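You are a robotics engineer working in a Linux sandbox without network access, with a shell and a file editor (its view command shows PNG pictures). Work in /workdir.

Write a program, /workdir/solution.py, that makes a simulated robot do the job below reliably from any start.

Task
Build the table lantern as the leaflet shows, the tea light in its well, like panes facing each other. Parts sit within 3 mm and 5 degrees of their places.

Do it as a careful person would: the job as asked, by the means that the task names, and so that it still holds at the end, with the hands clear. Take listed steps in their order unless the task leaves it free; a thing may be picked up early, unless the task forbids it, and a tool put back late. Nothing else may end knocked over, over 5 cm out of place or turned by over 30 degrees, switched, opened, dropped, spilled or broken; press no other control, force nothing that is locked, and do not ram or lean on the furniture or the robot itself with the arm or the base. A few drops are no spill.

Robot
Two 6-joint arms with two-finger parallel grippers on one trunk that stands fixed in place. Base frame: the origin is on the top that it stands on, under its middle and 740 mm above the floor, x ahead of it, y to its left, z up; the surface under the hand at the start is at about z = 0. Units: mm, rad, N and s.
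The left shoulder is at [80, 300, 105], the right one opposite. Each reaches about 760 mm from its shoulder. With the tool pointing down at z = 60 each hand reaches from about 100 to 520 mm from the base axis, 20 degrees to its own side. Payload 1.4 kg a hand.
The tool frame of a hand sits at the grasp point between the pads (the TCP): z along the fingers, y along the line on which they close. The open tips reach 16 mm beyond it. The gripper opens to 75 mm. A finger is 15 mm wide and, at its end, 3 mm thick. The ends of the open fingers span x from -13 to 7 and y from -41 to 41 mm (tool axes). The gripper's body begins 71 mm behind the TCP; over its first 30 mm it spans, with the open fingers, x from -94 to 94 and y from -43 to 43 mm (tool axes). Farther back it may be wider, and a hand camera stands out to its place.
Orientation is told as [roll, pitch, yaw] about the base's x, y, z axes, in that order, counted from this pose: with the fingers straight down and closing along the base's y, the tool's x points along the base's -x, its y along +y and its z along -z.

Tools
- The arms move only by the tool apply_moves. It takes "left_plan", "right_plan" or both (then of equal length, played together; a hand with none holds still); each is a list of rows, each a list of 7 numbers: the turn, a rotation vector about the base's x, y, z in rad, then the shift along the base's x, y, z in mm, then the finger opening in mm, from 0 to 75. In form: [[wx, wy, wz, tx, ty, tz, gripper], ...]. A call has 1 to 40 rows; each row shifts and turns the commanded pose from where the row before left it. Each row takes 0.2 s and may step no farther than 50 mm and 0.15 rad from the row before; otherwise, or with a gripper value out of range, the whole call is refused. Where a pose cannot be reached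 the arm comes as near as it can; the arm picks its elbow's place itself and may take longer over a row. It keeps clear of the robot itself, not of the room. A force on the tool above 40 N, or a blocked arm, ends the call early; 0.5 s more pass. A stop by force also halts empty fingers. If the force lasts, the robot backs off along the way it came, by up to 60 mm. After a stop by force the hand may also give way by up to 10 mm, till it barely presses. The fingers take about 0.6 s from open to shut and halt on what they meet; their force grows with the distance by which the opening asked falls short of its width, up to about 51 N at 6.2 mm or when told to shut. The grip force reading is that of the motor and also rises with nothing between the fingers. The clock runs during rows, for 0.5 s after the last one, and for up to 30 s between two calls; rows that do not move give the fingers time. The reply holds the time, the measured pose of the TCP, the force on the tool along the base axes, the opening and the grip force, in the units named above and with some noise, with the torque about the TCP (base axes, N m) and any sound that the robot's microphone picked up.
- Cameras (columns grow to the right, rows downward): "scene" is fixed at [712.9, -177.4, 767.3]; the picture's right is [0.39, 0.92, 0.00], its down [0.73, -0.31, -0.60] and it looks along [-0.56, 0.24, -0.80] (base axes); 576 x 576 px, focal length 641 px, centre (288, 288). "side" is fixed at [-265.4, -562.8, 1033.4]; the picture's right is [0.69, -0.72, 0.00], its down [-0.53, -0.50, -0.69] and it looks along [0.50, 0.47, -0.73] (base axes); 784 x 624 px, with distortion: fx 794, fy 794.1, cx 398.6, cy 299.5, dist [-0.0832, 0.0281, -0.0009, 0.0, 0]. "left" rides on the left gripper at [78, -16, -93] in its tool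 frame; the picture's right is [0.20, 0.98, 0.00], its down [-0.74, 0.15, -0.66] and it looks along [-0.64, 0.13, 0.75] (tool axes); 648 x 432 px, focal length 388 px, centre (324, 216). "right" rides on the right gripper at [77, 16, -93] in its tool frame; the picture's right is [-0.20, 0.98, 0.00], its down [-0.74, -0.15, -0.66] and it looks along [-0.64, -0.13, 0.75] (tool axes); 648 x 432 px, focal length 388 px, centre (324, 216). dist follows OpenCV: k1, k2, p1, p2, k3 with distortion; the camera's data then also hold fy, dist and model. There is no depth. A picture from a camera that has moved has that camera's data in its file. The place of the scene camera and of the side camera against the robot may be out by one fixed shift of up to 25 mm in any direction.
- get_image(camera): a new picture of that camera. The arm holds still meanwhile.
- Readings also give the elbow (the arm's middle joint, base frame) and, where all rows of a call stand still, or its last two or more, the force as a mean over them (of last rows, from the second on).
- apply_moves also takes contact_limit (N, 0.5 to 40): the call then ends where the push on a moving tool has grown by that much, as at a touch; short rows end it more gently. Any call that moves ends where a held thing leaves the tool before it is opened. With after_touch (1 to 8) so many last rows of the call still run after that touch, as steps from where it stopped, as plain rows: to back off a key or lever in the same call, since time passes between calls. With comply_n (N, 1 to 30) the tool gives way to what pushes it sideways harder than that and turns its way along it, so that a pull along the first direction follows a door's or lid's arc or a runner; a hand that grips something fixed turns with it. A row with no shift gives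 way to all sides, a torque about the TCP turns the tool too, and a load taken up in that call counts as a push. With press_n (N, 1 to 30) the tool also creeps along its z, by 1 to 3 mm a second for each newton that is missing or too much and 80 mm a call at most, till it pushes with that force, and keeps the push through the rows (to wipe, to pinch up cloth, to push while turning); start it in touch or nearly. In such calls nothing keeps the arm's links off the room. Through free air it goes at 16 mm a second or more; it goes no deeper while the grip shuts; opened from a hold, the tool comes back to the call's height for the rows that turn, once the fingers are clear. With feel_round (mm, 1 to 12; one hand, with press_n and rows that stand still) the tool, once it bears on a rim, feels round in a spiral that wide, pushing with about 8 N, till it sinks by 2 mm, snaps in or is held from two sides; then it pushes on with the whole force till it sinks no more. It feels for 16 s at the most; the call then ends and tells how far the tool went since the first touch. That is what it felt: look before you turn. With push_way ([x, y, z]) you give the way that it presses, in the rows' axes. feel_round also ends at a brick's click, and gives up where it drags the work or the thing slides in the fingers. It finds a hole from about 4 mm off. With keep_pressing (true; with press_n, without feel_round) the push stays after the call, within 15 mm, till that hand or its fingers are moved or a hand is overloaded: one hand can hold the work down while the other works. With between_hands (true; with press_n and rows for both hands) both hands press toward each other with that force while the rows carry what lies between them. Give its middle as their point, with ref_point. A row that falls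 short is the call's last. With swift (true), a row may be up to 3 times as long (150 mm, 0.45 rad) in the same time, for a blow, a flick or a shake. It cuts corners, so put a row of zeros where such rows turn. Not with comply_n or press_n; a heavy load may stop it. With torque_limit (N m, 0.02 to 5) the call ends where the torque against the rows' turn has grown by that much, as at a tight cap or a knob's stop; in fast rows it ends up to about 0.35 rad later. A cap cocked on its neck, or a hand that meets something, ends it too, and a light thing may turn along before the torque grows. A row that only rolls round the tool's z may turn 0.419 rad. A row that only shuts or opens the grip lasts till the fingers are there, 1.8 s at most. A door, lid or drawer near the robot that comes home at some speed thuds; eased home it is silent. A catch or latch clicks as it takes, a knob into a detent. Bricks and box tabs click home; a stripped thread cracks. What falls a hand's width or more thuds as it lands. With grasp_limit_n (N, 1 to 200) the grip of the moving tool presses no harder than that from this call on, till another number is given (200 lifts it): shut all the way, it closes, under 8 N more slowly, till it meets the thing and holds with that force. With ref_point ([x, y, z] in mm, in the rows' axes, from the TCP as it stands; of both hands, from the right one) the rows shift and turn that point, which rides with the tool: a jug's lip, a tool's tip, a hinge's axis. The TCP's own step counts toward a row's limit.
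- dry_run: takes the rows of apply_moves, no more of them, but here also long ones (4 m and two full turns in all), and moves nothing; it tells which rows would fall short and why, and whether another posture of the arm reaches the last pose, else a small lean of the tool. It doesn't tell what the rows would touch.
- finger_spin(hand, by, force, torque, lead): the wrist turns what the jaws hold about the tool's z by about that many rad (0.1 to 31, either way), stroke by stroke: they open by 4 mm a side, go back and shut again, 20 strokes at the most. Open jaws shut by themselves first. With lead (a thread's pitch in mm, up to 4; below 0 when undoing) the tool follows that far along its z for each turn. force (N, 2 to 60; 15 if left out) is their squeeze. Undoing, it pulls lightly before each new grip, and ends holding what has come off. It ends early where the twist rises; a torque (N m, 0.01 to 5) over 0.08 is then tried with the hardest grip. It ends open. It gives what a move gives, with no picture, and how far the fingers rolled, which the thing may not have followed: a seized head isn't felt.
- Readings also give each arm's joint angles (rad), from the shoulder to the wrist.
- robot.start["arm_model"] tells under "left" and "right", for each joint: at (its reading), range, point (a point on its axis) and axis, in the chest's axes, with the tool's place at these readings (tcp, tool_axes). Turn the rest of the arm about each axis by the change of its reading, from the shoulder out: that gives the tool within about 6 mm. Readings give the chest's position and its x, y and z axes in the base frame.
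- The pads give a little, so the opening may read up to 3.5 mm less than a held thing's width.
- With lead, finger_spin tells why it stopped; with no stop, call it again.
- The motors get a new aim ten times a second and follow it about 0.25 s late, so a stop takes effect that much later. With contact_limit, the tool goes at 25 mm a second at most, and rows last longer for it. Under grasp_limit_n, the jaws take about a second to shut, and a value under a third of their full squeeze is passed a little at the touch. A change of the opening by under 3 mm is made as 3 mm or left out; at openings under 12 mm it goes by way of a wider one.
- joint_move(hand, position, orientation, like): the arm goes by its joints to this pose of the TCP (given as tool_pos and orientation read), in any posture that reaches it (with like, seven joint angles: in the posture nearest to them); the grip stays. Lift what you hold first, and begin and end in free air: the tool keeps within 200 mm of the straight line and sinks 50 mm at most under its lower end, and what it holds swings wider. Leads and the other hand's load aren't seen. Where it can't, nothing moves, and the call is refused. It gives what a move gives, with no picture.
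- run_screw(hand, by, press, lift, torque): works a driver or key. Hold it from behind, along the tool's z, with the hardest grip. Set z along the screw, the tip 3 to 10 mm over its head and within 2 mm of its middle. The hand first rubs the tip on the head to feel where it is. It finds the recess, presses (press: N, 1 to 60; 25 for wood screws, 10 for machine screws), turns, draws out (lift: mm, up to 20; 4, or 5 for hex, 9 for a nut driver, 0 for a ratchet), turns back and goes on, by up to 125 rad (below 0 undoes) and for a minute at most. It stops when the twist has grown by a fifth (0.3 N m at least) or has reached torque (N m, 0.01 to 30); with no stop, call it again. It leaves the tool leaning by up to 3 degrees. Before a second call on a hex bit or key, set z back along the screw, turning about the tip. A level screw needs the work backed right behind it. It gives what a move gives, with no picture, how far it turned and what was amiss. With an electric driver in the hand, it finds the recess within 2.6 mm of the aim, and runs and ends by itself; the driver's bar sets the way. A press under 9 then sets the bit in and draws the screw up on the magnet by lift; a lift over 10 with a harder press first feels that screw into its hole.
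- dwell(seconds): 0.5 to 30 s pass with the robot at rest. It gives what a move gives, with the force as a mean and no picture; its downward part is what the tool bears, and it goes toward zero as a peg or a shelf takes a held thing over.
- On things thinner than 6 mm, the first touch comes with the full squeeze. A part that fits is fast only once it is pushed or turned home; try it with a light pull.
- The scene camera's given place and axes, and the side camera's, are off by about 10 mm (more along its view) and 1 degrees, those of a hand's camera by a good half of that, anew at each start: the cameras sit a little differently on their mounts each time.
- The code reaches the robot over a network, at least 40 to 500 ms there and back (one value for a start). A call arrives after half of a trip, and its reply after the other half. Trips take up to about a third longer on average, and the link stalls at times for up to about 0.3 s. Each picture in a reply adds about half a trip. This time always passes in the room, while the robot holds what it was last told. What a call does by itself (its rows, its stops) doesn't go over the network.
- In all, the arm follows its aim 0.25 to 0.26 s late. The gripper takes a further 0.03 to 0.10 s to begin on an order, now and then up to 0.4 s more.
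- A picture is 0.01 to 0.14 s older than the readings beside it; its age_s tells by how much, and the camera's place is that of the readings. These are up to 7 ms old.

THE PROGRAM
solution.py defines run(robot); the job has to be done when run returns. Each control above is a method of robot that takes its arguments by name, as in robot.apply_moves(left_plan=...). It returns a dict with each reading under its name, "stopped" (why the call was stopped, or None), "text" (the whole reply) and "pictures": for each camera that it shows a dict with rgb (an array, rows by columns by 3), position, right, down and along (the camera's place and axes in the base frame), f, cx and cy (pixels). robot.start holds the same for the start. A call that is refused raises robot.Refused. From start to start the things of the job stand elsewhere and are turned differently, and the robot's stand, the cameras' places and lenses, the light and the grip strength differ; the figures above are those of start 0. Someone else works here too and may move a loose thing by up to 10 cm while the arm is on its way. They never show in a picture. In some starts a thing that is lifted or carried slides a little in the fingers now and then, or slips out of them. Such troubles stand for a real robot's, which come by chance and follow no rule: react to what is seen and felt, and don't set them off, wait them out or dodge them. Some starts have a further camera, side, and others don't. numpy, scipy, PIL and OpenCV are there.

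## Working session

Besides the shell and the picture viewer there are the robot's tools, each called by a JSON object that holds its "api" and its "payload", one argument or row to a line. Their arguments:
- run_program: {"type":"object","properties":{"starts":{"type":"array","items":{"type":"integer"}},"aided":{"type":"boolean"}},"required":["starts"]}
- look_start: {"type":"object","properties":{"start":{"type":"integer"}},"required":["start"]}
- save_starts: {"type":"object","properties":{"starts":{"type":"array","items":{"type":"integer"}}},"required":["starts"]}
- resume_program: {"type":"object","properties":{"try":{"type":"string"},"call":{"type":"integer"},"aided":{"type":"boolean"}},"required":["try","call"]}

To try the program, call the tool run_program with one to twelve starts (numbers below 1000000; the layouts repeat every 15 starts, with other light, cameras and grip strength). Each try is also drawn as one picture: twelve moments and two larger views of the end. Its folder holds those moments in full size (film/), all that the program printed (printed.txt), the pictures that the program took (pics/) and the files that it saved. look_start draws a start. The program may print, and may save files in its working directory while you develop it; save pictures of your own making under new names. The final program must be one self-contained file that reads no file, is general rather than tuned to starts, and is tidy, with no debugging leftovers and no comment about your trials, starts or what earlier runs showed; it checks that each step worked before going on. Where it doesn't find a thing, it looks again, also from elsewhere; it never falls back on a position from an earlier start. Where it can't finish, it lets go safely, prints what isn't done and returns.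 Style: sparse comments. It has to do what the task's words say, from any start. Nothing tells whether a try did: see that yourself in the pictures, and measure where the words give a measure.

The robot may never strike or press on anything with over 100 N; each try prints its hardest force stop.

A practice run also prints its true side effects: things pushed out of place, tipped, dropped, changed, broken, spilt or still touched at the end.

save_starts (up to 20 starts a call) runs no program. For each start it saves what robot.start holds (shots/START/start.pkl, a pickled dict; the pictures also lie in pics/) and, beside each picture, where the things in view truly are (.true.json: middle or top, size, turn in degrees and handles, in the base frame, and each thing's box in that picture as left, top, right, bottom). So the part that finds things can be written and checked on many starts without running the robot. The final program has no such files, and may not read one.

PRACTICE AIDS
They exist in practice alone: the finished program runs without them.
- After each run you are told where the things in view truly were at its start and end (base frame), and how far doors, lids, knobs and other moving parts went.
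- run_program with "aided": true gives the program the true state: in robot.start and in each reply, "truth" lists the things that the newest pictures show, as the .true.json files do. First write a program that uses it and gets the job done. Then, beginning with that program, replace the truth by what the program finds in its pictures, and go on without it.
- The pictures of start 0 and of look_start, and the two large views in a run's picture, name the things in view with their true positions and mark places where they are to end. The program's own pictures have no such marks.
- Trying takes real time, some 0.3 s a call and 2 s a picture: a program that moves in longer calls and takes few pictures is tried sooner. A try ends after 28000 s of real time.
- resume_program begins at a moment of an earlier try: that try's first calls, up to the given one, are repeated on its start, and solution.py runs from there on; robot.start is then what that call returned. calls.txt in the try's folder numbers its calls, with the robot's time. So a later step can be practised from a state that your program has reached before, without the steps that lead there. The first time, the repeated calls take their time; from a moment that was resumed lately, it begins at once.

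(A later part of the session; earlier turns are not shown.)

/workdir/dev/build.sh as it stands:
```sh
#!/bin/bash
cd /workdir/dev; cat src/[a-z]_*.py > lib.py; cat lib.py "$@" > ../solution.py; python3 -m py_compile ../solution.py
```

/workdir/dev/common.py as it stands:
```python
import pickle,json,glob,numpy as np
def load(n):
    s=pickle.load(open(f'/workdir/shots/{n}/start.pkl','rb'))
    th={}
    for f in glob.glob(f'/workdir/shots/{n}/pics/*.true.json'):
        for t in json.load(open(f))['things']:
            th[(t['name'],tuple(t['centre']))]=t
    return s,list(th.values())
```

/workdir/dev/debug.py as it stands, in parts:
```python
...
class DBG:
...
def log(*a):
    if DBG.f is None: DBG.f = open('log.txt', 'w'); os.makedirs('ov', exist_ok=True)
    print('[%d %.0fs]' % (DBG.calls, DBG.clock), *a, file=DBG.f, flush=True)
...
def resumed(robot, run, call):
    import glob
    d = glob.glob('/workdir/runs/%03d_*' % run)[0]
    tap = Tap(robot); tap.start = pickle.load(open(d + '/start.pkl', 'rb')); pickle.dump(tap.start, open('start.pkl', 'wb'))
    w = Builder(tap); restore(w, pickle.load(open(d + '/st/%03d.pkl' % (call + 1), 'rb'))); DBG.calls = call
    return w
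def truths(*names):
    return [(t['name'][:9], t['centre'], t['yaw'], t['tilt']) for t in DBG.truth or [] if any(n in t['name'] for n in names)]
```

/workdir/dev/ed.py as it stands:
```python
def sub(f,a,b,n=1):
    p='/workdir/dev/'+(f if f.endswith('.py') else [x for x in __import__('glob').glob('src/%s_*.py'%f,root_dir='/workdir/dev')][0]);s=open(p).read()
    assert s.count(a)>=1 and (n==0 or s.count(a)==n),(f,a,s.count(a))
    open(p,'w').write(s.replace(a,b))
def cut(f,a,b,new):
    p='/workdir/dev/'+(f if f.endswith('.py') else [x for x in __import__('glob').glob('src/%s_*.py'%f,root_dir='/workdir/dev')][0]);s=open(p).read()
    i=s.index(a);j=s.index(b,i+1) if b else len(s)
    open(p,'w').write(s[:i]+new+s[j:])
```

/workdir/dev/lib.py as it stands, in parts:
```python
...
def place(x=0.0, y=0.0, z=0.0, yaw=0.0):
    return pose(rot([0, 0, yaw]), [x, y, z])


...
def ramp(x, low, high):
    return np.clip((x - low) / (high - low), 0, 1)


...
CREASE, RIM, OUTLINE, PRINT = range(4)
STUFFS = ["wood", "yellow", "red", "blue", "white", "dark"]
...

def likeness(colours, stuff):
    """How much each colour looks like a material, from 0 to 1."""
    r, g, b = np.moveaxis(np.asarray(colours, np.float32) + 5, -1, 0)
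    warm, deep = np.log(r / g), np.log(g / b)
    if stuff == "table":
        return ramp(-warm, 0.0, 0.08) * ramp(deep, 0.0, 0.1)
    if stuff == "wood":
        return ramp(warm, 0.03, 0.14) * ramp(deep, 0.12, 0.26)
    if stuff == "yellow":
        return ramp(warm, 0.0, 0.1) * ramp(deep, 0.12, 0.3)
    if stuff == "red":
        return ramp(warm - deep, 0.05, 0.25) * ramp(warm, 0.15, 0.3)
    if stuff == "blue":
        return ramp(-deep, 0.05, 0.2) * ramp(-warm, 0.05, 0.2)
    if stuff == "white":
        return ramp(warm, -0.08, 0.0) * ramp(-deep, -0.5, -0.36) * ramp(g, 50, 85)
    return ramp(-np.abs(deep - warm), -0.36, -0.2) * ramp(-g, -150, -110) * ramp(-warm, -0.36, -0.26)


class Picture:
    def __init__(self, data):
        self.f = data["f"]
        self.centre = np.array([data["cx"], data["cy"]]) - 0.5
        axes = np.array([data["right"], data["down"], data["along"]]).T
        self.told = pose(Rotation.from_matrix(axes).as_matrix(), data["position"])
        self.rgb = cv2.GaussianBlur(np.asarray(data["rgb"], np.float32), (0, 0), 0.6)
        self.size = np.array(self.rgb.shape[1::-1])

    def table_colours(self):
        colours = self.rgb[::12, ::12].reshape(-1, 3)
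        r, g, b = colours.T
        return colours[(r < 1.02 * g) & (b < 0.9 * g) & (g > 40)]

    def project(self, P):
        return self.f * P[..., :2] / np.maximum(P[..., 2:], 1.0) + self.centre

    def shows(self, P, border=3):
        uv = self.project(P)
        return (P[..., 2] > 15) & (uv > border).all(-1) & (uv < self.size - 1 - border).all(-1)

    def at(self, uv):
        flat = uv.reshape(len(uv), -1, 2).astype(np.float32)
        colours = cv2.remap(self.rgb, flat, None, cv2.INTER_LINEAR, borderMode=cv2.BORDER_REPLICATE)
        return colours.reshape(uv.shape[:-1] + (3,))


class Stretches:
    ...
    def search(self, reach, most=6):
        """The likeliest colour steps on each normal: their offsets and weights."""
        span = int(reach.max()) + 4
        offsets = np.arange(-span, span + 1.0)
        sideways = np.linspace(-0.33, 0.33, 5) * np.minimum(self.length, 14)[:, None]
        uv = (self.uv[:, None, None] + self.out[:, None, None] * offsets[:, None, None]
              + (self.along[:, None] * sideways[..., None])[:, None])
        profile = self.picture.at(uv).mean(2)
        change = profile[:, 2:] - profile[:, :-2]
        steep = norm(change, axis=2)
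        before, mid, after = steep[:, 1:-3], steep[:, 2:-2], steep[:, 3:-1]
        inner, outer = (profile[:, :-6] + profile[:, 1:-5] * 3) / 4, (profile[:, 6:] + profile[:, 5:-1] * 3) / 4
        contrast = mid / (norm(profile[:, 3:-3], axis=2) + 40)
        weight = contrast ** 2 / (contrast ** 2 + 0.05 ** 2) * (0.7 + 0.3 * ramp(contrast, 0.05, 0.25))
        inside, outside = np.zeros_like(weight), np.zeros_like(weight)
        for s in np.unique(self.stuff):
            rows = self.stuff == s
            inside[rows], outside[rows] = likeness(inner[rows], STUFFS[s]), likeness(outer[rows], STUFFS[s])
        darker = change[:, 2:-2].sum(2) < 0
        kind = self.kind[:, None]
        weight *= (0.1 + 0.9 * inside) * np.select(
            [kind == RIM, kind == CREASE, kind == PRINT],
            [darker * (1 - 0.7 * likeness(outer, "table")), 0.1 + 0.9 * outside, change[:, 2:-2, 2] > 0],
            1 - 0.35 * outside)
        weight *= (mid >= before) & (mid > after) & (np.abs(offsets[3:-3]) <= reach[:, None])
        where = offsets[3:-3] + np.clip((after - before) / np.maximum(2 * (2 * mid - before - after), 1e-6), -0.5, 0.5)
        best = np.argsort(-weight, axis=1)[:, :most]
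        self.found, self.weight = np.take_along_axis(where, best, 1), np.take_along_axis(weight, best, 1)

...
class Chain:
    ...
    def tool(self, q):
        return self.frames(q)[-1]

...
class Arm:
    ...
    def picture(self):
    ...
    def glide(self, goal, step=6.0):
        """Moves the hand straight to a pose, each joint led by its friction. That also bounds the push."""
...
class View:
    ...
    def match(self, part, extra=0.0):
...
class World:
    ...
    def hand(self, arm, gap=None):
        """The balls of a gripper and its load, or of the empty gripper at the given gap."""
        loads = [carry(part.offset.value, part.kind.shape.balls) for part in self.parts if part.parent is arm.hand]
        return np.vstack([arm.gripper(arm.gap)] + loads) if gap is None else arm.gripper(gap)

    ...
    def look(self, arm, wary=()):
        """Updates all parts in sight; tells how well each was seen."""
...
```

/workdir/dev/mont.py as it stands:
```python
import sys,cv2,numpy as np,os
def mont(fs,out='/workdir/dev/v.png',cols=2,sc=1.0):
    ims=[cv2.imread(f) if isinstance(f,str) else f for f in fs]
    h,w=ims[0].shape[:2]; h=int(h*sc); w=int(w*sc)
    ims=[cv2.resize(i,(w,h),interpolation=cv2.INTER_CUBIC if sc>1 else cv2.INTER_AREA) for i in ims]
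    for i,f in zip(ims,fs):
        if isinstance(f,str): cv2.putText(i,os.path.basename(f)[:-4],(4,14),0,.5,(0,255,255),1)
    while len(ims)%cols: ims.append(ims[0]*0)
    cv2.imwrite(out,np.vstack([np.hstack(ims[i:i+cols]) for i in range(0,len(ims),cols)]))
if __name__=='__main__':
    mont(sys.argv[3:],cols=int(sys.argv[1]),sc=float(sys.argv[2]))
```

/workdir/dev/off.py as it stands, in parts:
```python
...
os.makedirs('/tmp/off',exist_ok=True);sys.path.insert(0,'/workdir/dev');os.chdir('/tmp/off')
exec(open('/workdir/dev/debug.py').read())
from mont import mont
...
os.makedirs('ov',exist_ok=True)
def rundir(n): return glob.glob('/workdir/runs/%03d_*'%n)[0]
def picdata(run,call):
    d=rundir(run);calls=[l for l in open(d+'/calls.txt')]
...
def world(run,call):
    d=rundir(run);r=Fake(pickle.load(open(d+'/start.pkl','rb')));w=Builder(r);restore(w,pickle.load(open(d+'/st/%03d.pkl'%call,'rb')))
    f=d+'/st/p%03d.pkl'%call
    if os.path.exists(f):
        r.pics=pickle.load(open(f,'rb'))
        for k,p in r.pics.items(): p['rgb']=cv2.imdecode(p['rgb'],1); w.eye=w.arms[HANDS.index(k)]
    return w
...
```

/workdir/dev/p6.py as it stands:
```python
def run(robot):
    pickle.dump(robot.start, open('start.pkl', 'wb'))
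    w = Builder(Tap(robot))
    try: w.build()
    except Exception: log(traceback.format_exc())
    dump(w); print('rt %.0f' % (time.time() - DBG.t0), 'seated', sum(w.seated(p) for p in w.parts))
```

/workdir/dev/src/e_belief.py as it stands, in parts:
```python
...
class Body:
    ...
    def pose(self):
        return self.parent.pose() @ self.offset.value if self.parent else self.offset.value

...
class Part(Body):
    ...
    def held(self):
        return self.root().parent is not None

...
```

{"api": "run_program", "payload": {
  "starts": [3,1],
  "aided": true
}}

```text
start 3: the program ran to its end; ended at 450 s after 353 calls; force stops 0; side effects: lantern pane is still touched; picture: runs/017_start3/film.png
truly, at the start (base frame, mm): lantern base middle [329.0, 26.0, 10.0], turned -87.0 degrees; grooved post middle [356.0, 239.0, 77.0], turned -82.0 degrees; grooved post middle [365.0, 175.0, 77.0], turned -82.0 degrees; grooved post middle [428.0, 184.0, 77.0], turned -82.0 degrees; grooved post middle [419.0, 248.0, 77.0], turned -82.0 degrees; star pane middle [391.0, -113.0, 64.0], turned -1.0 degrees; heart pane middle [390.0, -158.0, 64.0], turned -1.0 degrees; star pane middle [389.0, -203.0, 64.0], turned -1.0 degrees; heart pane middle [388.0, -248.0, 64.0], turned -1.0 degrees; battery tea light middle [161.0, 7.0, 19.0], turned -81.0 degrees; top frame middle [158.0, 144.0, 8.0], turned -99.0 degrees; lantern roof middle [103.0, -115.0, 28.0], turned -98.0 degrees; pane holder middle [390.0, -180.0, 12.0], turned -91.0 degrees; post holder middle [392.0, 212.0, 11.0], turned -82.0 degrees; leaflet middle [610.0, 102.0, 133.0], turned -92.0 degrees
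truly, at the end (base frame, mm): lantern base middle [329.0, 26.0, 10.0], turned -87.0 degrees; grooved post middle [383.0, -23.0, 75.0], turned -178.0 degrees; grooved post middle [279.0, -29.0, 75.0], turned -177.0 degrees; grooved post middle [274.0, 75.0, 75.0], turned -87.0 degrees; grooved post middle [378.0, 80.0, 75.0], turned -87.0 degrees; star pane middle [331.0, -25.0, 74.0], turned 3.0 degrees; heart pane middle [390.0, -158.0, 64.0], turned -1.0 degrees; star pane middle [327.0, 78.0, 74.0], turned 3.0 degrees; heart pane middle [387.0, -248.0, 72.0], turned -1.0 degrees; battery tea light middle [330.0, 27.0, 34.0], turned 26.0 degrees; top frame middle [158.0, 144.0, 8.0], turned -99.0 degrees; lantern roof middle [103.0, -115.0, 28.0], turned -98.0 degrees; pane holder middle [389.0, -180.0, 12.0], turned -91.0 degrees; post holder middle [392.0, 212.0, 11.0], turned -82.0 degrees; leaflet middle [610.0, 102.0, 133.0], turned -92.0 degrees
rt 471 seated 7

start 1: the program ran to its end; ended at 381 s after 325 calls; force stops 0; side effects: lantern post is still touched; picture: runs/017_start1/film.png
truly, at the start (base frame, mm): lantern base middle [319.0, 12.0, 10.0], turned -120.0 degrees; grooved post middle [368.0, 243.0, 77.0], turned -96.0 degrees; grooved post middle [362.0, 180.0, 77.0], turned -96.0 degrees; grooved post middle [425.0, 173.0, 77.0], turned -96.0 degrees; grooved post middle [432.0, 237.0, 77.0], turned -96.0 degrees; star pane middle [408.0, -182.0, 64.0], turned 0.0 degrees; heart pane middle [408.0, -227.0, 64.0], turned 0.0 degrees; star pane middle [408.0, -274.0, 64.0], turned 0.0 degrees; heart pane middle [408.0, -316.0, 64.0], turned 0.0 degrees; battery tea light middle [177.0, -3.0, 19.0], turned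 -111.0 degrees; top frame middle [105.0, 122.0, 8.0], turned -95.0 degrees; lantern roof middle [128.0, -120.0, 28.0], turned -83.0 degrees; pane holder middle [408.0, -250.0, 12.0], turned -90.0 degrees; post holder middle [397.0, 208.0, 11.0], turned -96.0 degrees; leaflet middle [605.0, 2.0, 133.0], turned -92.0 degrees
truly, at the end (base frame, mm): lantern base middle [319.0, 12.0, 10.0], turned -120.0 degrees; grooved post middle [338.0, -59.0, 75.0], turned -120.0 degrees; grooved post middle [390.0, 30.0, 75.0], turned -120.0 degrees; grooved post middle [425.0, 173.0, 77.0], turned -96.0 degrees; grooved post middle [252.0, -12.0, 86.0], turned -121.0 degrees; star pane middle [408.0, -182.0, 64.0], turned 0.0 degrees; heart pane middle [408.0, -227.0, 64.0], turned 0.0 degrees; star pane middle [408.0, -276.0, 64.0], turned 0.0 degrees; heart pane middle [408.0, -313.0, 64.0], turned 0.0 degrees; battery tea light middle [318.0, 11.0, 34.0], turned -139.0 degrees; top frame middle [105.0, 122.0, 8.0], turned -95.0 degrees; lantern roof middle [128.0, -120.0, 28.0], turned -83.0 degrees; pane holder middle [408.0, -250.0, 12.0], turned -90.0 degrees; post holder middle [396.0, 208.0, 11.0], turned -96.0 degrees; leaflet middle [605.0, 2.0, 133.0], turned -92.0 degrees
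rt 418 seated 3
```

```bash
cd /workdir/dev && cat > lg.sh <<'E'
#!/bin/bash
# lg.sh run[.start] [from-call] [to-call] [grep -v pattern]
r=${1%.*}; s='*'; [[ $1 == *.* ]] && s=start${1#*.}
f=$(ls -d /workdir/runs/$(printf %03d $r)_$s | head -1)/log.txt
awk -v a=${2:-0} -v b=${3:-99999} '{ if (match($0,/^\[[0-9]+/)) c=substr($0,2,RLENGTH-1)+0; if (c>=a && c<=b) print }' $f | grep -v '^\[.*s\]     ' | grep -v '^    ' | grep -Ev "${4:-zzzz}" | sed 's/  */ /g; s/\[ /[/g; s/\. / /g; s/\.\]/]/g' | cut -c1-${W:-230}
E
python3 - <<'E'
from ed import *
sub('off.py',"def rundir(n): return glob.glob('/workdir/runs/%03d_*'%n)[0]","def rundir(n):\n    r,_,s=str(n).partition('.');return glob.glob('/workdir/runs/%03d_start%s'%(int(r),s or '*'))[0]")
sub('debug.py',"d = glob.glob('/workdir/runs/%03d_*' % run)[0]","r, _, s = str(run).partition('.'); d = glob.glob('/workdir/runs/%03d_start%s' % (int(r), s or '*'))[0]")
E
./lg.sh 17.3 0 340 'look|glide|travel|fingers|hold'; ./lg.sh 17.3 341; echo; ./lg.sh 17.1 0 400 'look|glide|travel|fingers|hold'
```

```text
[25 50s] CHOOSE tea light left pad [-0 0 13] lean 10 seat [0 0 16] rt 0.1
[61 100s] INSERTED [0.7 -0 ] low 0
[66 105s] DELIVERED tea light [1.1 0.6] [0.55 0.24 0.22 0.42 -0.82 0.17]
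[66 105s] CHOOSE post left pad [0 0 88] lean 25 seat [52 -52 9] rt 0.1
[104 157s] INSERTED [0.2 -0.3] low 0
[109 162s] DELIVERED post [0.3 0.2] [-0.11 0.1 -0.13 0.14 -0.17 -0.11]
[109 162s] CHOOSE post left pad [0 0 88] lean 25 seat [-52 -52 9] rt 0.1
[147 211s] INSERTED [0.4 0.1] low 0
[152 216s] DELIVERED post [0.5 0.5] [-0.14 -0.08 0.44 -0.13 0.18 0.23]
[152 216s] CHOOSE post left pad [0 0 88] lean 25 seat [52 52 9] rt 0.1
[183 255s] INSERTED [0.4 -0.3] low 0
[188 260s] DELIVERED post [0.3 0.3] [0.03 0.03 -0.27 -0.01 -0.18 -0.11]
[188 260s] CHOOSE post left pad [0 0 88] lean 25 seat [-52 52 9] rt 0.1
[227 297s] INSERTED [0.1 -0.1] low 0
[232 302s] DELIVERED post [0.2 0.4] [0 -0.07 -0.4 0.07 -0.05 0.14]
[232 302s] CHOOSE star pane right pad [27 0 95] lean 54 seat [0 52 20] rt 1.2
[287 372s] INSERTED [1 0.4] low 0
[292 377s] DELIVERED star pane [0.9 0.3] [-0.06 0.01 0.34 0.76 0.46 -0.12]
[292 377s] CHOOSE star pane right pad [16 0 95] lean 42 seat [0 -52 20] rt 0.7
[334 425s] INSERTED [0.6 -0.1] low 0
[339 430s] DELIVERED star pane [1 0.9] [0.1 -0.83 -0.2 1.19 0.86 -0.53]
[339 430s] CHOOSE heart pane right pad [27 0 95] lean 54 seat [52 0 20] rt 0.4
[341 435s] look right heart 0.73/43; !heart 0.54/16 
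[342 437s] travel right [357 -247 138] q [0.25 -0.47 2.14 0.56 0.18 0.13] rt 1.2 dt 2.6
[343 437s] look right heart 0.71/26; !heart 0.35/26 
[344 439s] glide right z 116.8 err [-1.1 0.3 -1.4] [-0.3 0.3 -0.1] lead [-9 7 4 -10 -12 -6] F [-0.5, 0.5, 2.1] gap 26.2
[345 439s] look right heart 0.75/27; !heart 0.38/33 
[346 441s] glide right z 104.3 err [-0.6 -1.1 -4.5] [-0.3 0.6 -0.3] lead [-12 -1 -8 -8 -18 -7] F [-3.6, 0.8, -1.6] gap 26.2
[347 442s] glide right z 106.5 err [-0.3 1.3 -2.2] [-0.1 0.4 0.1] lead [-6 -12 -7 1 -12 -8] F [-0.2, 0.0, -2.6] gap 26.2
[348 443s] glide right z 108.7 err [-0.2 2 -0.1] [0 -0.1 0.4] lead [-8 -11 -5 1 -8 -7] F [3.0, 0.0, -0.5] gap 26.2
[349 444s] glide right z 108.8 err [-0.1 0.6 -0 ] [-0 -0.1 0.1] lead [-8 -4 -6 4 -0 3] F [-1.5, 0.8, -1.5] gap 26.2
[351 447s] fingers right 0.0 -> 2.2 37.1 moved [0.1 -0.1 0.1]
[352 450s] glide right z 136.6 err [-1.3 -0 -4.1] [-0.4 0.3 -0.3] lead [-10 -7 -16 9 -12 -3] F [-0.1, -0.1, -2.8] gap 1.9
[353 450s] look right heart 0.95/14; !heart 0.27/30 LOST: heart pane
[353 450s] FAILED in check_hold the heart pane has left the fingers
[353 450s] Traceback (most recent call last):
 File "solution.py", line 1684, in run
 File "solution.py", line 1579, in build
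 File "solution.py", line 1566, in fill
 File "solution.py", line 1435, in fetch
 File "solution.py", line 1611, in f
 File "solution.py", line 1441, in check_hold
<run_path>.Failed: the heart pane has left the fingers


[27 60s] CHOOSE tea light right pad [0 0 13] lean 10 seat [0 0 16] rt 0.1
[62 106s] INSERTED [0.8 0.1] low 0
[67 111s] DELIVERED tea light [0.7 0.2] [-0.14 -0.07 -0.09 -0.09 -0.7 0.17]
[67 111s] CHOOSE post left pad [0 0 88] lean 25 seat [-52 -52 9] rt 0.1
[170 220s] INSERTED [1 1.7] low 0
[175 226s] DELIVERED post [2.2 0.5] [-0.16 -0.43 -0.04 -1.29 0.1 1.3 ]
[175 226s] CHOOSE post left pad [0 0 88] lean 25 seat [52 -52 9] rt 0.1
[211 266s] INSERTED [0.2 -0.2] low 0
[216 272s] DELIVERED post [0.4 0.3] [-0.23 -0.02 -0.13 0.39 -0.29 -0.13]
[216 272s] CHOOSE post left pad [0 0 88] lean 25 seat [-52 52 9] rt 0.1
[325 380s] FAILED in insert the post doesn't go in
[325 380s] FAILED in deliver the post doesn't go in
[325 380s] Traceback (most recent call last):
 File "solution.py", line 1684, in run
 File "solution.py", line 1579, in build
 File "solution.py", line 1567, in fill
 File "solution.py", line 1611, in f
 File "solution.py", line 1550, in deliver
 File "solution.py", line 1611, in f
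 File "solution.py", line 1515, in insert
<run_path>.Failed: the post doesn't go in
```

```bash
cd /workdir/dev && ./lg.sh 17.1 228 275; python3 mont.py 2 0.75 ../runs/017_start3/ov/{345,353}.jpg $(ls ../runs/017_start1/ov/2[4-5]?.jpg | sed -n 5,8p)
```

```text
[228 294s] travel right [352 -419 242] q [-0.34 0.11 1.02 1.67 0.01 0.03] rt 5.4 dt 5.4
[229 298s] travel left [310 2 189] q [-1.08 0.11 1.42 1.21 -0.23 -0.43] rt 4.9 dt 4.5
[230 298s] look right 
[231 298s] look left post h 0.95/9; pane h 0.93/6; base 0.94/9; post 0.64/79; post 0.77/33; post 0.84/75; star p 0.72/10; heart 0.79/20; star p 0.82/40 
[232 301s] travel left [237 -12 135] q [-1.08 0.11 1.42 1.21 -0.23 -0.43] rt 2.3 dt 3.0
[233 301s] look right 
[234 301s] look left post h 0.94/9; pane h 0.93/29; base 0.86/36; post 0.56/79; tea li 0.88/13; post 0.88/71; heart 0.75/15; star p 0.68/18; heart 0.84/22; star p 0.79/31 
[235 308s] travel right [189 -123 106] q [0.18 -0.31 2.36 0.78 -1.08 0.66] rt 6.0 dt 7.1
[236 308s] look right roof 0.84/51; post h 0.87/9; base 0.86/46; tea li 0.90/9; post 0.72/53; post 0.87/19; post 0.77/30; !post 0.39/42 
[237 308s] look left post h 0.94/9; pane h 0.95/23; base 0.85/36; post 0.56/81; tea li 0.88/13; post 0.89/71; star p 0.58/16; heart 0.81/22; star p 0.79/31 
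[238 311s] glide left z 120.8 err [0.3 -0.1 0.4] [0 0.2 0.1] lead [-5 -16 17 -16 -11 4] F [1.5, -3.0, 1.3] gap 17.5
[239 311s] look right roof 0.83/51; post h 0.88/9; base 0.89/44; tea li 0.90/9; post 0.73/53; post 0.87/19; post 0.80/17; !post 0.41/41 
[240 311s] look left base 0.85/42; post h 0.91/8; pane h 0.92/25; post 0.56/79; tea li 0.89/12; post 0.90/68; heart 0.93/6; star p 0.64/19; heart 0.87/21; star p 0.77/28 
[240 311s] hold: pad [0.1 0.1 89 ] up in tool [-25.8 -0.1]
[241 313s] glide left z 121.2 err [0.6 0.7 0.8] [0.2 -0.1 0.1] lead [-5 -16 15 -16 -7 4] F [1.2, -3.2, 1.2] gap 17.5
[242 314s] glide left z 120.8 err [-0.5 0.2 0.4] [-0.2 -0.1 0.1] lead [-4 -11 4 -6 3 1] F [-0.6, 1.2, -0.6] gap 17.5
[243 314s] look right roof 0.83/51; post h 0.88/9; base 0.89/42; tea li 0.90/9; post 0.74/53; post 0.87/19; post 0.79/21; !post 0.44/41 
[244 314s] look left base 0.93/40; post h 0.90/7; pane h 0.93/25; post 0.55/80; tea li 0.90/12; post 0.90/69; heart 0.97/6; star p 0.64/19; heart 0.83/21; star p 0.79/29 
[244 314s] hold: pad [0.3 0.1 88.9] up in tool [-25.7 -0 ]
[245 316s] glide left z 118.6 err [-0.7 -1.9 2.6] [-0.4 -0.2 -0.3] lead [1 8 9 -4 2 2] F [-2.6, 5.8, -2.1] gap 17.5
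[246 317s] glide left z 118.3 err [-0.5 -1.9 4.7] [-0.4 -0.2 -0.2] lead [6 10 24 -14 -3 -2] F [1.0, -0.3, 7.2] gap 17.5
[247 318s] glide left z 118.3 err [-0 -1.4 4.9] [-0.5 -0.1 -0.1] lead [6 15 23 -18 -6 4] F [-1.4, -2.6, 6.5] gap 17.5
[248 318s] look right roof 0.83/51; post h 0.88/9; base 0.89/42; tea li 0.90/9; post 0.77/53; post 0.86/19; post 0.79/13; !post 0.44/41 
[249 318s] look left base 0.90/44; post h 0.90/7; pane h 0.93/26; post 0.55/81; tea li 0.89/12; post 0.90/70; heart 0.80/7; star p 0.63/19; heart 0.79/20; star p 0.76/26 
[249 318s] hold: pad [0.6 0.1 88.7] up in tool [-25.6 -0 ]
[250 320s] glide left z 118.3 err [-0.6 1.7 -1.9] [0 0.1 0.1] lead [4 19 -16 8 -6 4] F [-1.8, 3.4, -1.4] gap 17.5
[251 320s] look right roof 0.83/51; post h 0.87/8; base 0.91/41; tea li 0.90/9; post 0.77/53; post 0.86/19; post 0.78/20; !post 0.43/40 
[252 320s] look left base 0.96/41; post h 0.90/8; pane h 0.94/26; post 0.56/82; tea li 0.89/12; post 0.89/64; heart 0.86/7; star p 0.62/19; heart 0.80/20; star p 0.77/27 
[252 320s] hold: pad [0.9 0.1 88.5] up in tool [-25.4 -0 ]
[253 322s] glide left z 117.0 err [0.4 0.5 -3 ] [0.6 0.4 0.4] lead [0 8 -6 2 -2 10] F [-2.1, 2.3, -1.8] gap 17.5
[254 323s] glide left z 117.9 err [0.1 -0.3 -2.2] [0.5 0.2 0.1] lead [-2 -15 7 -7 -0 10] F [2.3, -3.3, 1.2] gap 17.5
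[255 323s] look right roof 0.83/51; post h 0.88/9; base 0.89/40; tea li 0.90/9; post 0.77/53; post 0.87/19; post 0.80/11; !post 0.46/38 
[256 323s] look left base 0.88/44; post h 0.91/8; pane h 0.93/25; post 0.57/82; tea li 0.91/12; post 0.89/67; heart 0.91/7; star p 0.62/19; heart 0.79/20; star p 0.76/26 
[256 323s] hold: pad [1.1 0.1 88.4] up in tool [-25.3 -0.1]
[257 325s] glide left z 121.1 err [-0.7 -0.1 1.1] [-0.1 -0.1 -0.2] lead [2 -9 2 -3 2 8] F [1.5, -2.9, 0.0] gap 17.5
[258 326s] glide left z 117.9 err [-0.7 -0.7 1.8] [-0.1 0.1 0.2] lead [2 4 11 -11 1 3] F [0.0, 0.2, 1.7] gap 17.5
[259 327s] glide left z 114.5 err [-0.9 0.1 1.6] [0.1 0.2 0.3] lead [4 1 18 -22 1 10] F [-0.8, 0.7, 1.6] gap 17.5
[260 328s] glide left z 112.1 err [-0.6 0.2 2.6] [0.3 0.2 0.1] lead [6 -3 26 -29 2 13] F [-1.3, 0.1, 0.5] gap 17.5
[261 330s] glide left z 107.8 err [-0.6 0.4 0.7] [0.2 0.2 -0.4] lead [5 -6 15 -17 -1 5] F [0.2, -4.2, 3.5] gap 17.5
[262 331s] glide left z 107.8 err [-0.2 0.7 4.3] [0.1 0.2 0.2] lead [5 -3 28 -33 -2 -0] F [1.1, -2.4, 5.0] gap 17.5
[263 332s] glide left z 107.5 err [-1.1 0.5 4 ] [-0 0 -0.1] lead [0 4 20 -25 -5 3] F [-0.1, 0.2, 4.2] gap 17.5
[264 332s] look right roof 0.83/51; post h 0.87/8; base 0.91/39; tea li 0.90/9; post 0.77/53; post 0.86/19; post 0.79/9; !post 0.48/32 
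[265 332s] look left base 0.89/53; post h 0.89/7; pane h 0.93/24; post 0.58/81; tea li 0.89/12; post 0.89/60; heart 0.83/11; star p 0.62/20; heart 0.80/20; star p 0.73/22 
[265 332s] hold: pad [1 0.2 88.4] up in tool [-25.3 -0.1]
[266 334s] glide left z 115.2 err [-0.9 1 -2.6] [0.1 0.1 -0.1] lead [-1 7 -14 9 -6 2] F [-1.1, 2.3, -2.8] gap 17.5
[267 334s] look right roof 0.83/51; post h 0.87/8; base 0.87/41; tea li 0.90/9; post 0.76/53; post 0.87/19; post 0.80/14; !post 0.47/37 
[268 334s] look left base 0.91/46; post h 0.89/7; pane h 0.94/26; post 0.56/82; tea li 0.91/12; post 0.89/64; heart 0.82/8; star p 0.61/20; heart 0.81/20; star p 0.76/25 
[268 334s] hold: pad [1.1 0.1 88.5] up in tool [-25.3 -0.1]
[269 336s] glide left z 117.1 err [-0.9 0.8 -0.7] [0.4 0.3 -0 ] lead [-3 5 -7 2 -8 0] F [-2.9, 5.0, -3.9] gap 17.5
[270 337s] glide left z 117.6 err [0.6 0.6 -0.2] [0.2 -0 0.2] lead [1 -8 5 -6 -4 2] F [-0.1, -2.1, -1.4] gap 17.5
[271 337s] look right roof 0.83/51; post h 0.88/9; base 0.89/41; tea li 0.90/9; post 0.77/53; post 0.87/19; post 0.79/13; !post 0.47/38 
[272 337s] look left base 0.91/42; post h 0.91/8; pane h 0.93/26; post 0.57/82; tea li 0.89/12; post 0.89/66; heart 0.86/7; star p 0.62/19; heart 0.79/20; star p 0.76/26 
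[272 337s] hold: pad [1.2 0.2 88.4] up in tool [-25.3 -0.1]
[273 339s] glide left z 113.6 err [-0.5 0.4 1.4] [0.2 0.1 -0.1] lead [1 -8 11 -14 0 2] F [0.5, -1.2, 1.3] gap 17.5
[274 340s] glide left z 109.3 err [-0.2 0.8 0.7] [0.2 0.1 0.3] lead [3 -5 15 -19 -0 2] F [0.8, -0.9, 1.9] gap 17.5
[275 341s] glide left z 107.9 err [-0.9 0.2 3.6] [0.2 0.1 0 ] lead [1 -3 25 -30 4 6] F [1.3, 0.5, 3.2] gap 17.5
```

View /workdir/dev/v.png

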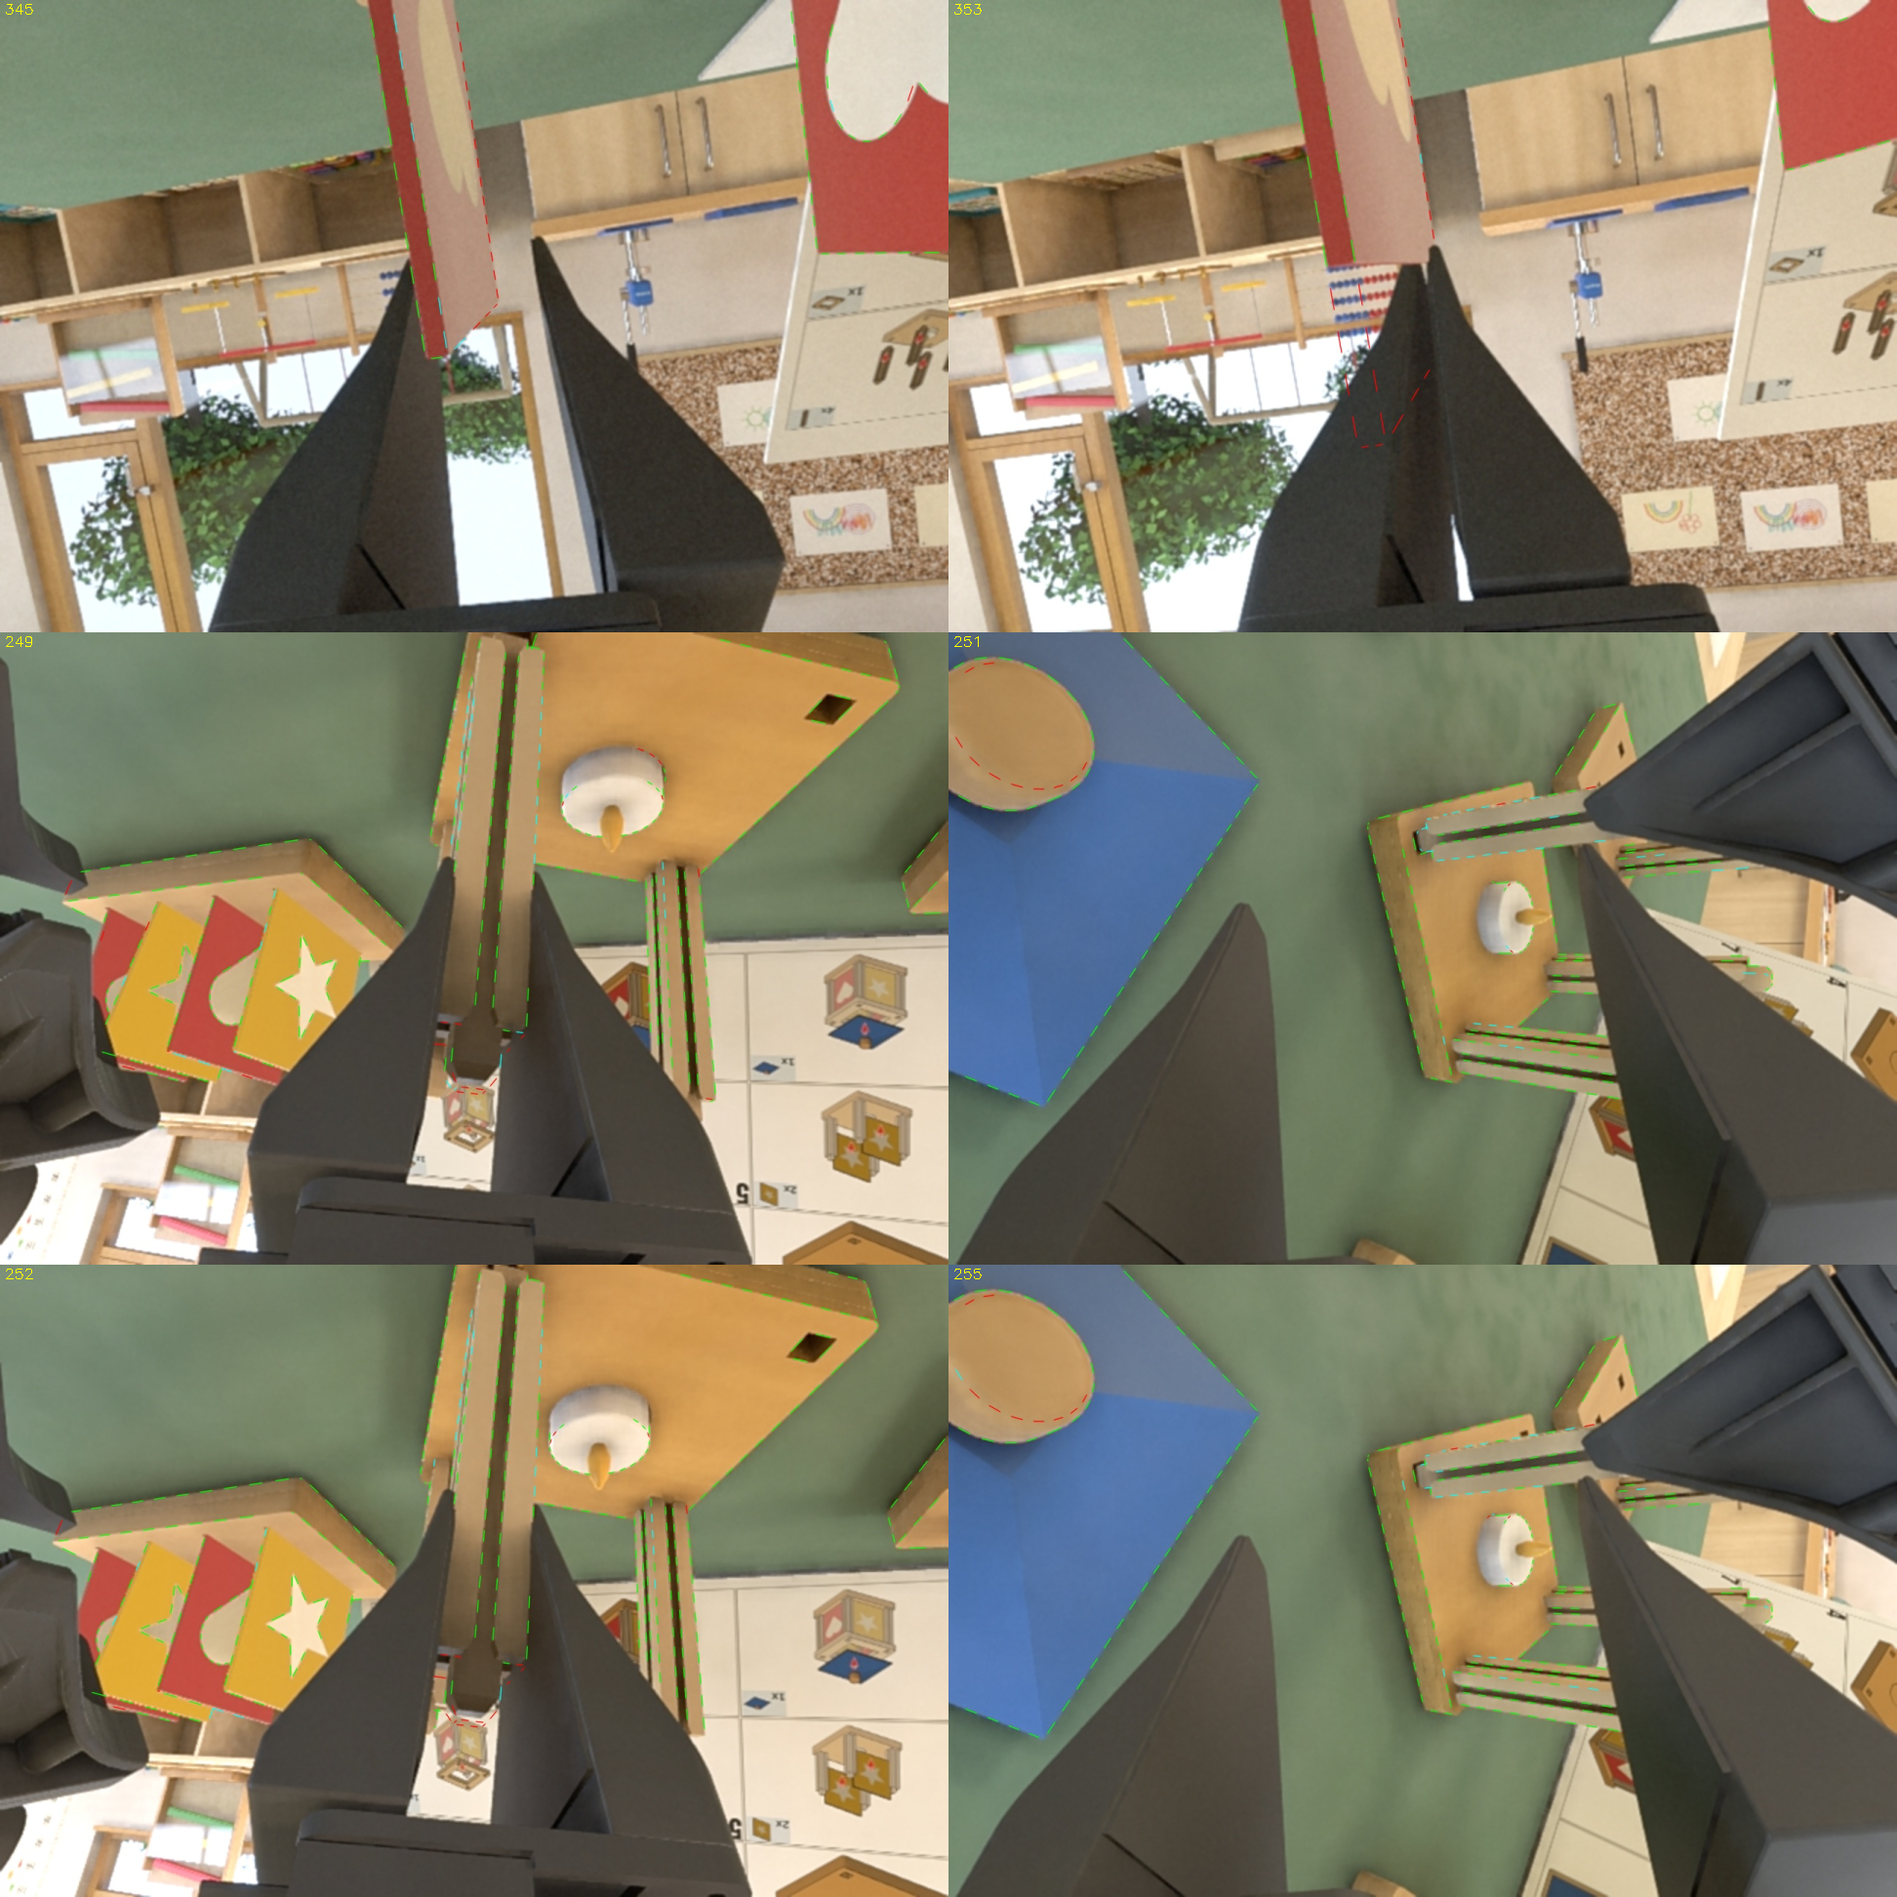

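```bash
cd /workdir/dev && cat > t1.py <<'E'
from ed import *
cut('d','def likeness','class Picture','''def likeness(colours, stuff, pale=0.0):
    """How much each colour looks like a material, from 0 to 1; pale allows for shade and gloss."""
    r, g, b = np.moveaxis(np.asarray(colours, np.float32) + 5, -1, 0)
    warm, deep = np.log(r / g), np.log(g / b)
    if stuff == "table":
        return ramp(-warm, 0.0, 0.08) * ramp(deep, 0.0, 0.1)
    if stuff == "wood":
        return ramp(warm + pale, 0.03, 0.14) * ramp(deep + pale, 0.12, 0.26)
    if stuff == "yellow":
        return ramp(warm + pale, 0.03, 0.14) * ramp(deep + 7 * pale, 0.6, 0.85)
    if stuff == "red":
        return ramp(warm - deep + 2 * pale, 0.05, 0.25) * ramp(warm + 1.5 * pale, 0.15, 0.3)
    if stuff == "blue":
        return ramp(1.5 * pale - deep, 0.05, 0.2) * ramp(1.5 * pale - warm, 0.05, 0.2)
    if stuff == "white":
        return ramp(warm + pale / 3, -0.08, 0.0) * ramp(-deep, -0.5, -0.36) * ramp(g, 50, 85)
    return ramp(-np.abs(deep - warm), -0.36, -0.2) * ramp(-g, -150, -110) * ramp(-warm, -0.36, -0.26)


''')
cut('d','        inside, outside = np.zeros_like','        weight *= (mid >= before)','''        inside, outside = np.zeros_like(weight), np.zeros_like(weight)
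        kind = self.kind[:, None]
        for s in np.unique(self.stuff):
            rows = self.stuff == s
            inside[rows] = likeness(inner[rows], STUFFS[s], 0.1)
            outside[rows] = likeness(outer[rows], STUFFS[s], 0.1 * (kind[rows] == CREASE))
        darker = change[:, 2:-2].sum(2) < 0
        weight *= (0.1 + 0.9 * inside) * np.select(
            [kind == RIM, kind == CREASE, kind == PRINT],
            [darker * (1 - 0.7 * likeness(outer, "table") * ramp(outer[..., 1], 60, 90)), 0.1 + 0.9 * outside,
             change[:, 2:-2, 2] > 0], 1 - 0.3 * outside)
''')
E
python3 t1.py
cat > p7.py <<'E'
def run(robot):
    w = resumed(robot, '17.3', 352); DBG.calls = 351
    eye, arm = w.arms
    arm.picture()
    arm.command = arm.chain.tool(arm.q - np.array([1, 1, 1, -1, 0, -1]) * 1e-3)
    T = arm.hand.pose()
    for h in (3, 6, 9, 12, 15, 18, 21, 24, 27, 30, 33, 36, 40, 45, 50, 60, 70):
        try: arm.glide(place(0, 0, h) @ T, 5)
        except Failed as e: log(e, DBG.last['text'])
        arm.picture()
        log('H', h, truths('heart'))
E
./build.sh debug.py p7.py; cat > t1.py <<'E'
exec(open('/workdir/dev/off.py').read())
for run,calls in (('17.3',(341,343,345,353)),('17.1',(231,234,236,237,251,264))):
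  for call in calls:
    w=world(run,call); w.look(w.eye,[p for p in w.parts if p.held()])
E
python3 t1.py
```

```text
look right heart  0.74/43; heart  0.73/16 
look right heart  0.70/26; heart  0.72/26 
look right heart  0.71/33; heart  0.73/27 
look right heart  0.57/30; heart  0.93/14 
look left base 0.96/8; post h 0.95/9; pane h 0.93/6; post 0.72/79; post 0.78/33; post 0.90/75; star p 0.83/10; heart  0.78/20; star p 0.89/40 
look left base 0.89/36; post h 0.94/9; pane h 0.94/29; post 0.61/79; tea li 0.88/13; post 0.91/71; heart  0.76/15; star p 0.84/18; heart  0.84/22; star p 0.88/31 
look right roof 0.86/51; base 0.81/49; post h 0.87/10; post 0.64/43; tea li 0.90/9; post 0.89/53; post 0.87/19; post 0.82/29 
look left base 0.85/36; post h 0.94/9; pane h 0.95/23; post 0.58/80; tea li 0.88/13; post 0.90/71; star p 0.71/16; heart  0.81/22; star p 0.88/31 
look right roof 0.86/51; base 0.91/41; post h 0.87/8; post 0.64/40; tea li 0.90/9; post 0.89/53; post 0.86/19; post 0.81/17 
look right roof 0.86/51; base 0.91/39; post h 0.87/8; post 0.70/34; tea li 0.90/9; post 0.90/53; post 0.87/19; post 0.78/6 
```

{"api": "resume_program", "payload": {
  "try": "017_start3",
  "call": 351,
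  "aided": true
}}

```text
start 3: the program ran to its end; ended at 468 s after 35 calls; force stops 0; side effects: lantern pane is still touched; picture: runs/018_start3/film.png
truly, at the start (base frame, mm): lantern base middle [329.0, 26.0, 10.0], turned -87.0 degrees; grooved post middle [356.0, 239.0, 77.0], turned -82.0 degrees; grooved post middle [365.0, 175.0, 77.0], turned -82.0 degrees; grooved post middle [428.0, 184.0, 77.0], turned -82.0 degrees; grooved post middle [419.0, 248.0, 77.0], turned -82.0 degrees; star pane middle [391.0, -113.0, 64.0], turned -1.0 degrees; heart pane middle [390.0, -158.0, 64.0], turned -1.0 degrees; star pane middle [389.0, -203.0, 64.0], turned -1.0 degrees; heart pane middle [388.0, -248.0, 64.0], turned -1.0 degrees; battery tea light middle [161.0, 7.0, 19.0], turned -81.0 degrees; top frame middle [158.0, 144.0, 8.0], turned -99.0 degrees; lantern roof middle [103.0, -115.0, 28.0], turned -98.0 degrees; pane holder middle [390.0, -180.0, 12.0], turned -91.0 degrees; post holder middle [392.0, 212.0, 11.0], turned -82.0 degrees; leaflet middle [610.0, 102.0, 133.0], turned -92.0 degrees
truly, at the end (base frame, mm): lantern base middle [329.0, 26.0, 10.0], turned -87.0 degrees; grooved post middle [383.0, -23.0, 75.0], turned -178.0 degrees; grooved post middle [279.0, -29.0, 75.0], turned -177.0 degrees; grooved post middle [274.0, 75.0, 75.0], turned -87.0 degrees; grooved post middle [378.0, 80.0, 75.0], turned -87.0 degrees; star pane middle [331.0, -25.0, 74.0], turned 3.0 degrees; heart pane middle [390.0, -158.0, 64.0], turned -1.0 degrees; star pane middle [327.0, 78.0, 74.0], turned 3.0 degrees; heart pane middle [387.0, -248.0, 120.0], turned -1.0 degrees; battery tea light middle [330.0,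 27.0, 34.0], turned 26.0 degrees; top frame middle [158.0, 144.0, 8.0], turned -99.0 degrees; lantern roof middle [103.0, -115.0, 28.0], turned -98.0 degrees; pane holder middle [389.0, -180.0, 12.0], turned -91.0 degrees; post holder middle [392.0, 212.0, 11.0], turned -82.0 degrees; leaflet middle [610.0, 102.0, 133.0], turned -92.0 degrees
```

```bash
cd /workdir/dev && W=400 ./lg.sh 18 | sed 's/err.*F/F/'
```

```text
[353 448s] glide right z 109.4 F [-2.2, -0.4, -1.8] gap 2.2
[354 448s] H 3 [('heart pan', [390.0, -158.0, 64.0], -1.0, 0), ('heart pan', [388.0, -248.0, 64.0], -1.0, 0)]
[355 449s] glide right z 113.4 F [0.8, -1.0, -3.2] gap 2.2
[356 449s] H 6 [('heart pan', [390.0, -158.0, 64.0], -1.0, 0), ('heart pan', [387.0, -248.0, 69.0], -1.0, 1)]
[357 451s] glide right z 117.9 F [-0.9, -0.9, -2.4] gap 2.2
[358 451s] H 9 [('heart pan', [390.0, -158.0, 64.0], -1.0, 0), ('heart pan', [387.0, -247.0, 73.0], -1.0, 0)]
[359 452s] glide right z 119.6 F [-3.1, -1.2, -2.9] gap 2.2
[360 452s] H 12 [('heart pan', [390.0, -158.0, 64.0], -1.0, 0), ('heart pan', [388.0, -247.0, 74.0], -1.0, 0)]
[361 453s] glide right z 120.9 F [1.0, -0.5, -2.6] gap 1.9
[362 453s] H 15 [('heart pan', [390.0, -158.0, 64.0], -1.0, 0), ('heart pan', [387.0, -247.0, 64.0], -1.0, 0)]
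[363 454s] glide right z 125.4 F [-0.5, -0.6, -2.5] gap 1.9
[364 454s] H 18 [('heart pan', [390.0, -158.0, 64.0], -1.0, 0), ('heart pan', [388.0, -247.0, 69.0], -1.0, 0)]
[365 456s] glide right z 129.5 F [0.0, -0.4, -4.5] gap 1.9
[366 456s] H 21 [('heart pan', [390.0, -158.0, 64.0], -1.0, 0), ('heart pan', [388.0, -247.0, 73.0], -1.0, 1)]
[367 456s] glide right z 129.9 F [-1.6, -0.9, -1.2] gap 1.9
[368 456s] H 24 [('heart pan', [390.0, -158.0, 64.0], -1.0, 0), ('heart pan', [387.0, -247.0, 73.0], -1.0, 0)]
[369 458s] glide right z 134.2 F [0.7, 1.3, -3.2] gap 1.9
[370 458s] H 27 [('heart pan', [390.0, -158.0, 64.0], -1.0, 0), ('heart pan', [387.0, -248.0, 77.0], -1.0, 0)]
[371 459s] glide right z 137.2 F [-0.4, -0.6, -3.9] gap 1.9
[372 459s] H 30 [('heart pan', [390.0, -158.0, 64.0], -1.0, 0), ('heart pan', [387.0, -248.0, 80.0], -1.0, 0)]
[373 460s] glide right z 141.8 F [-0.5, -1.1, -2.9] gap 1.9
[374 460s] H 33 [('heart pan', [390.0, -158.0, 64.0], -1.0, 0), ('heart pan', [389.0, -248.0, 85.0], -1.0, 1)]
[375 461s] glide right z 145.5 F [0.2, -0.6, -2.5] gap 1.9
[376 461s] H 36 [('heart pan', [390.0, -158.0, 64.0], -1.0, 0), ('heart pan', [389.0, -248.0, 89.0], -1.0, 1)]
[377 462s] glide right z 149.1 F [-2.3, -0.4, -3.8] gap 1.9
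[378 462s] H 40 [('heart pan', [390.0, -158.0, 64.0], -1.0, 0), ('heart pan', [389.0, -248.0, 92.0], -1.0, 1)]
[379 464s] glide right z 153.2 F [-1.1, 0.0, -2.7] gap 1.9
[380 464s] H 45 [('heart pan', [390.0, -158.0, 64.0], -1.0, 0), ('heart pan', [388.0, -247.0, 96.0], -1.0, 1)]
[381 465s] glide right z 155.6 F [-2.2, -0.7, -5.2] gap 1.9
[382 465s] H 50 [('heart pan', [390.0, -158.0, 64.0], -1.0, 0), ('heart pan', [387.0, -247.0, 99.0], -1.0, 0)]
[383 466s] glide right z 166.3 F [0.3, 0.9, -2.4] gap 1.9
[384 466s] H 60 [('heart pan', [390.0, -158.0, 64.0], -1.0, 0), ('heart pan', [387.0, -247.0, 110.0], -1.0, 0)]
[385 468s] glide right z 176.2 F [-4.1, -2.8, -3.9] gap 1.9
[386 468s] H 70 [('heart pan', [390.0, -158.0, 64.0], -1.0, 0), ('heart pan', [387.0, -248.0, 120.0], -1.0, 0)]
```

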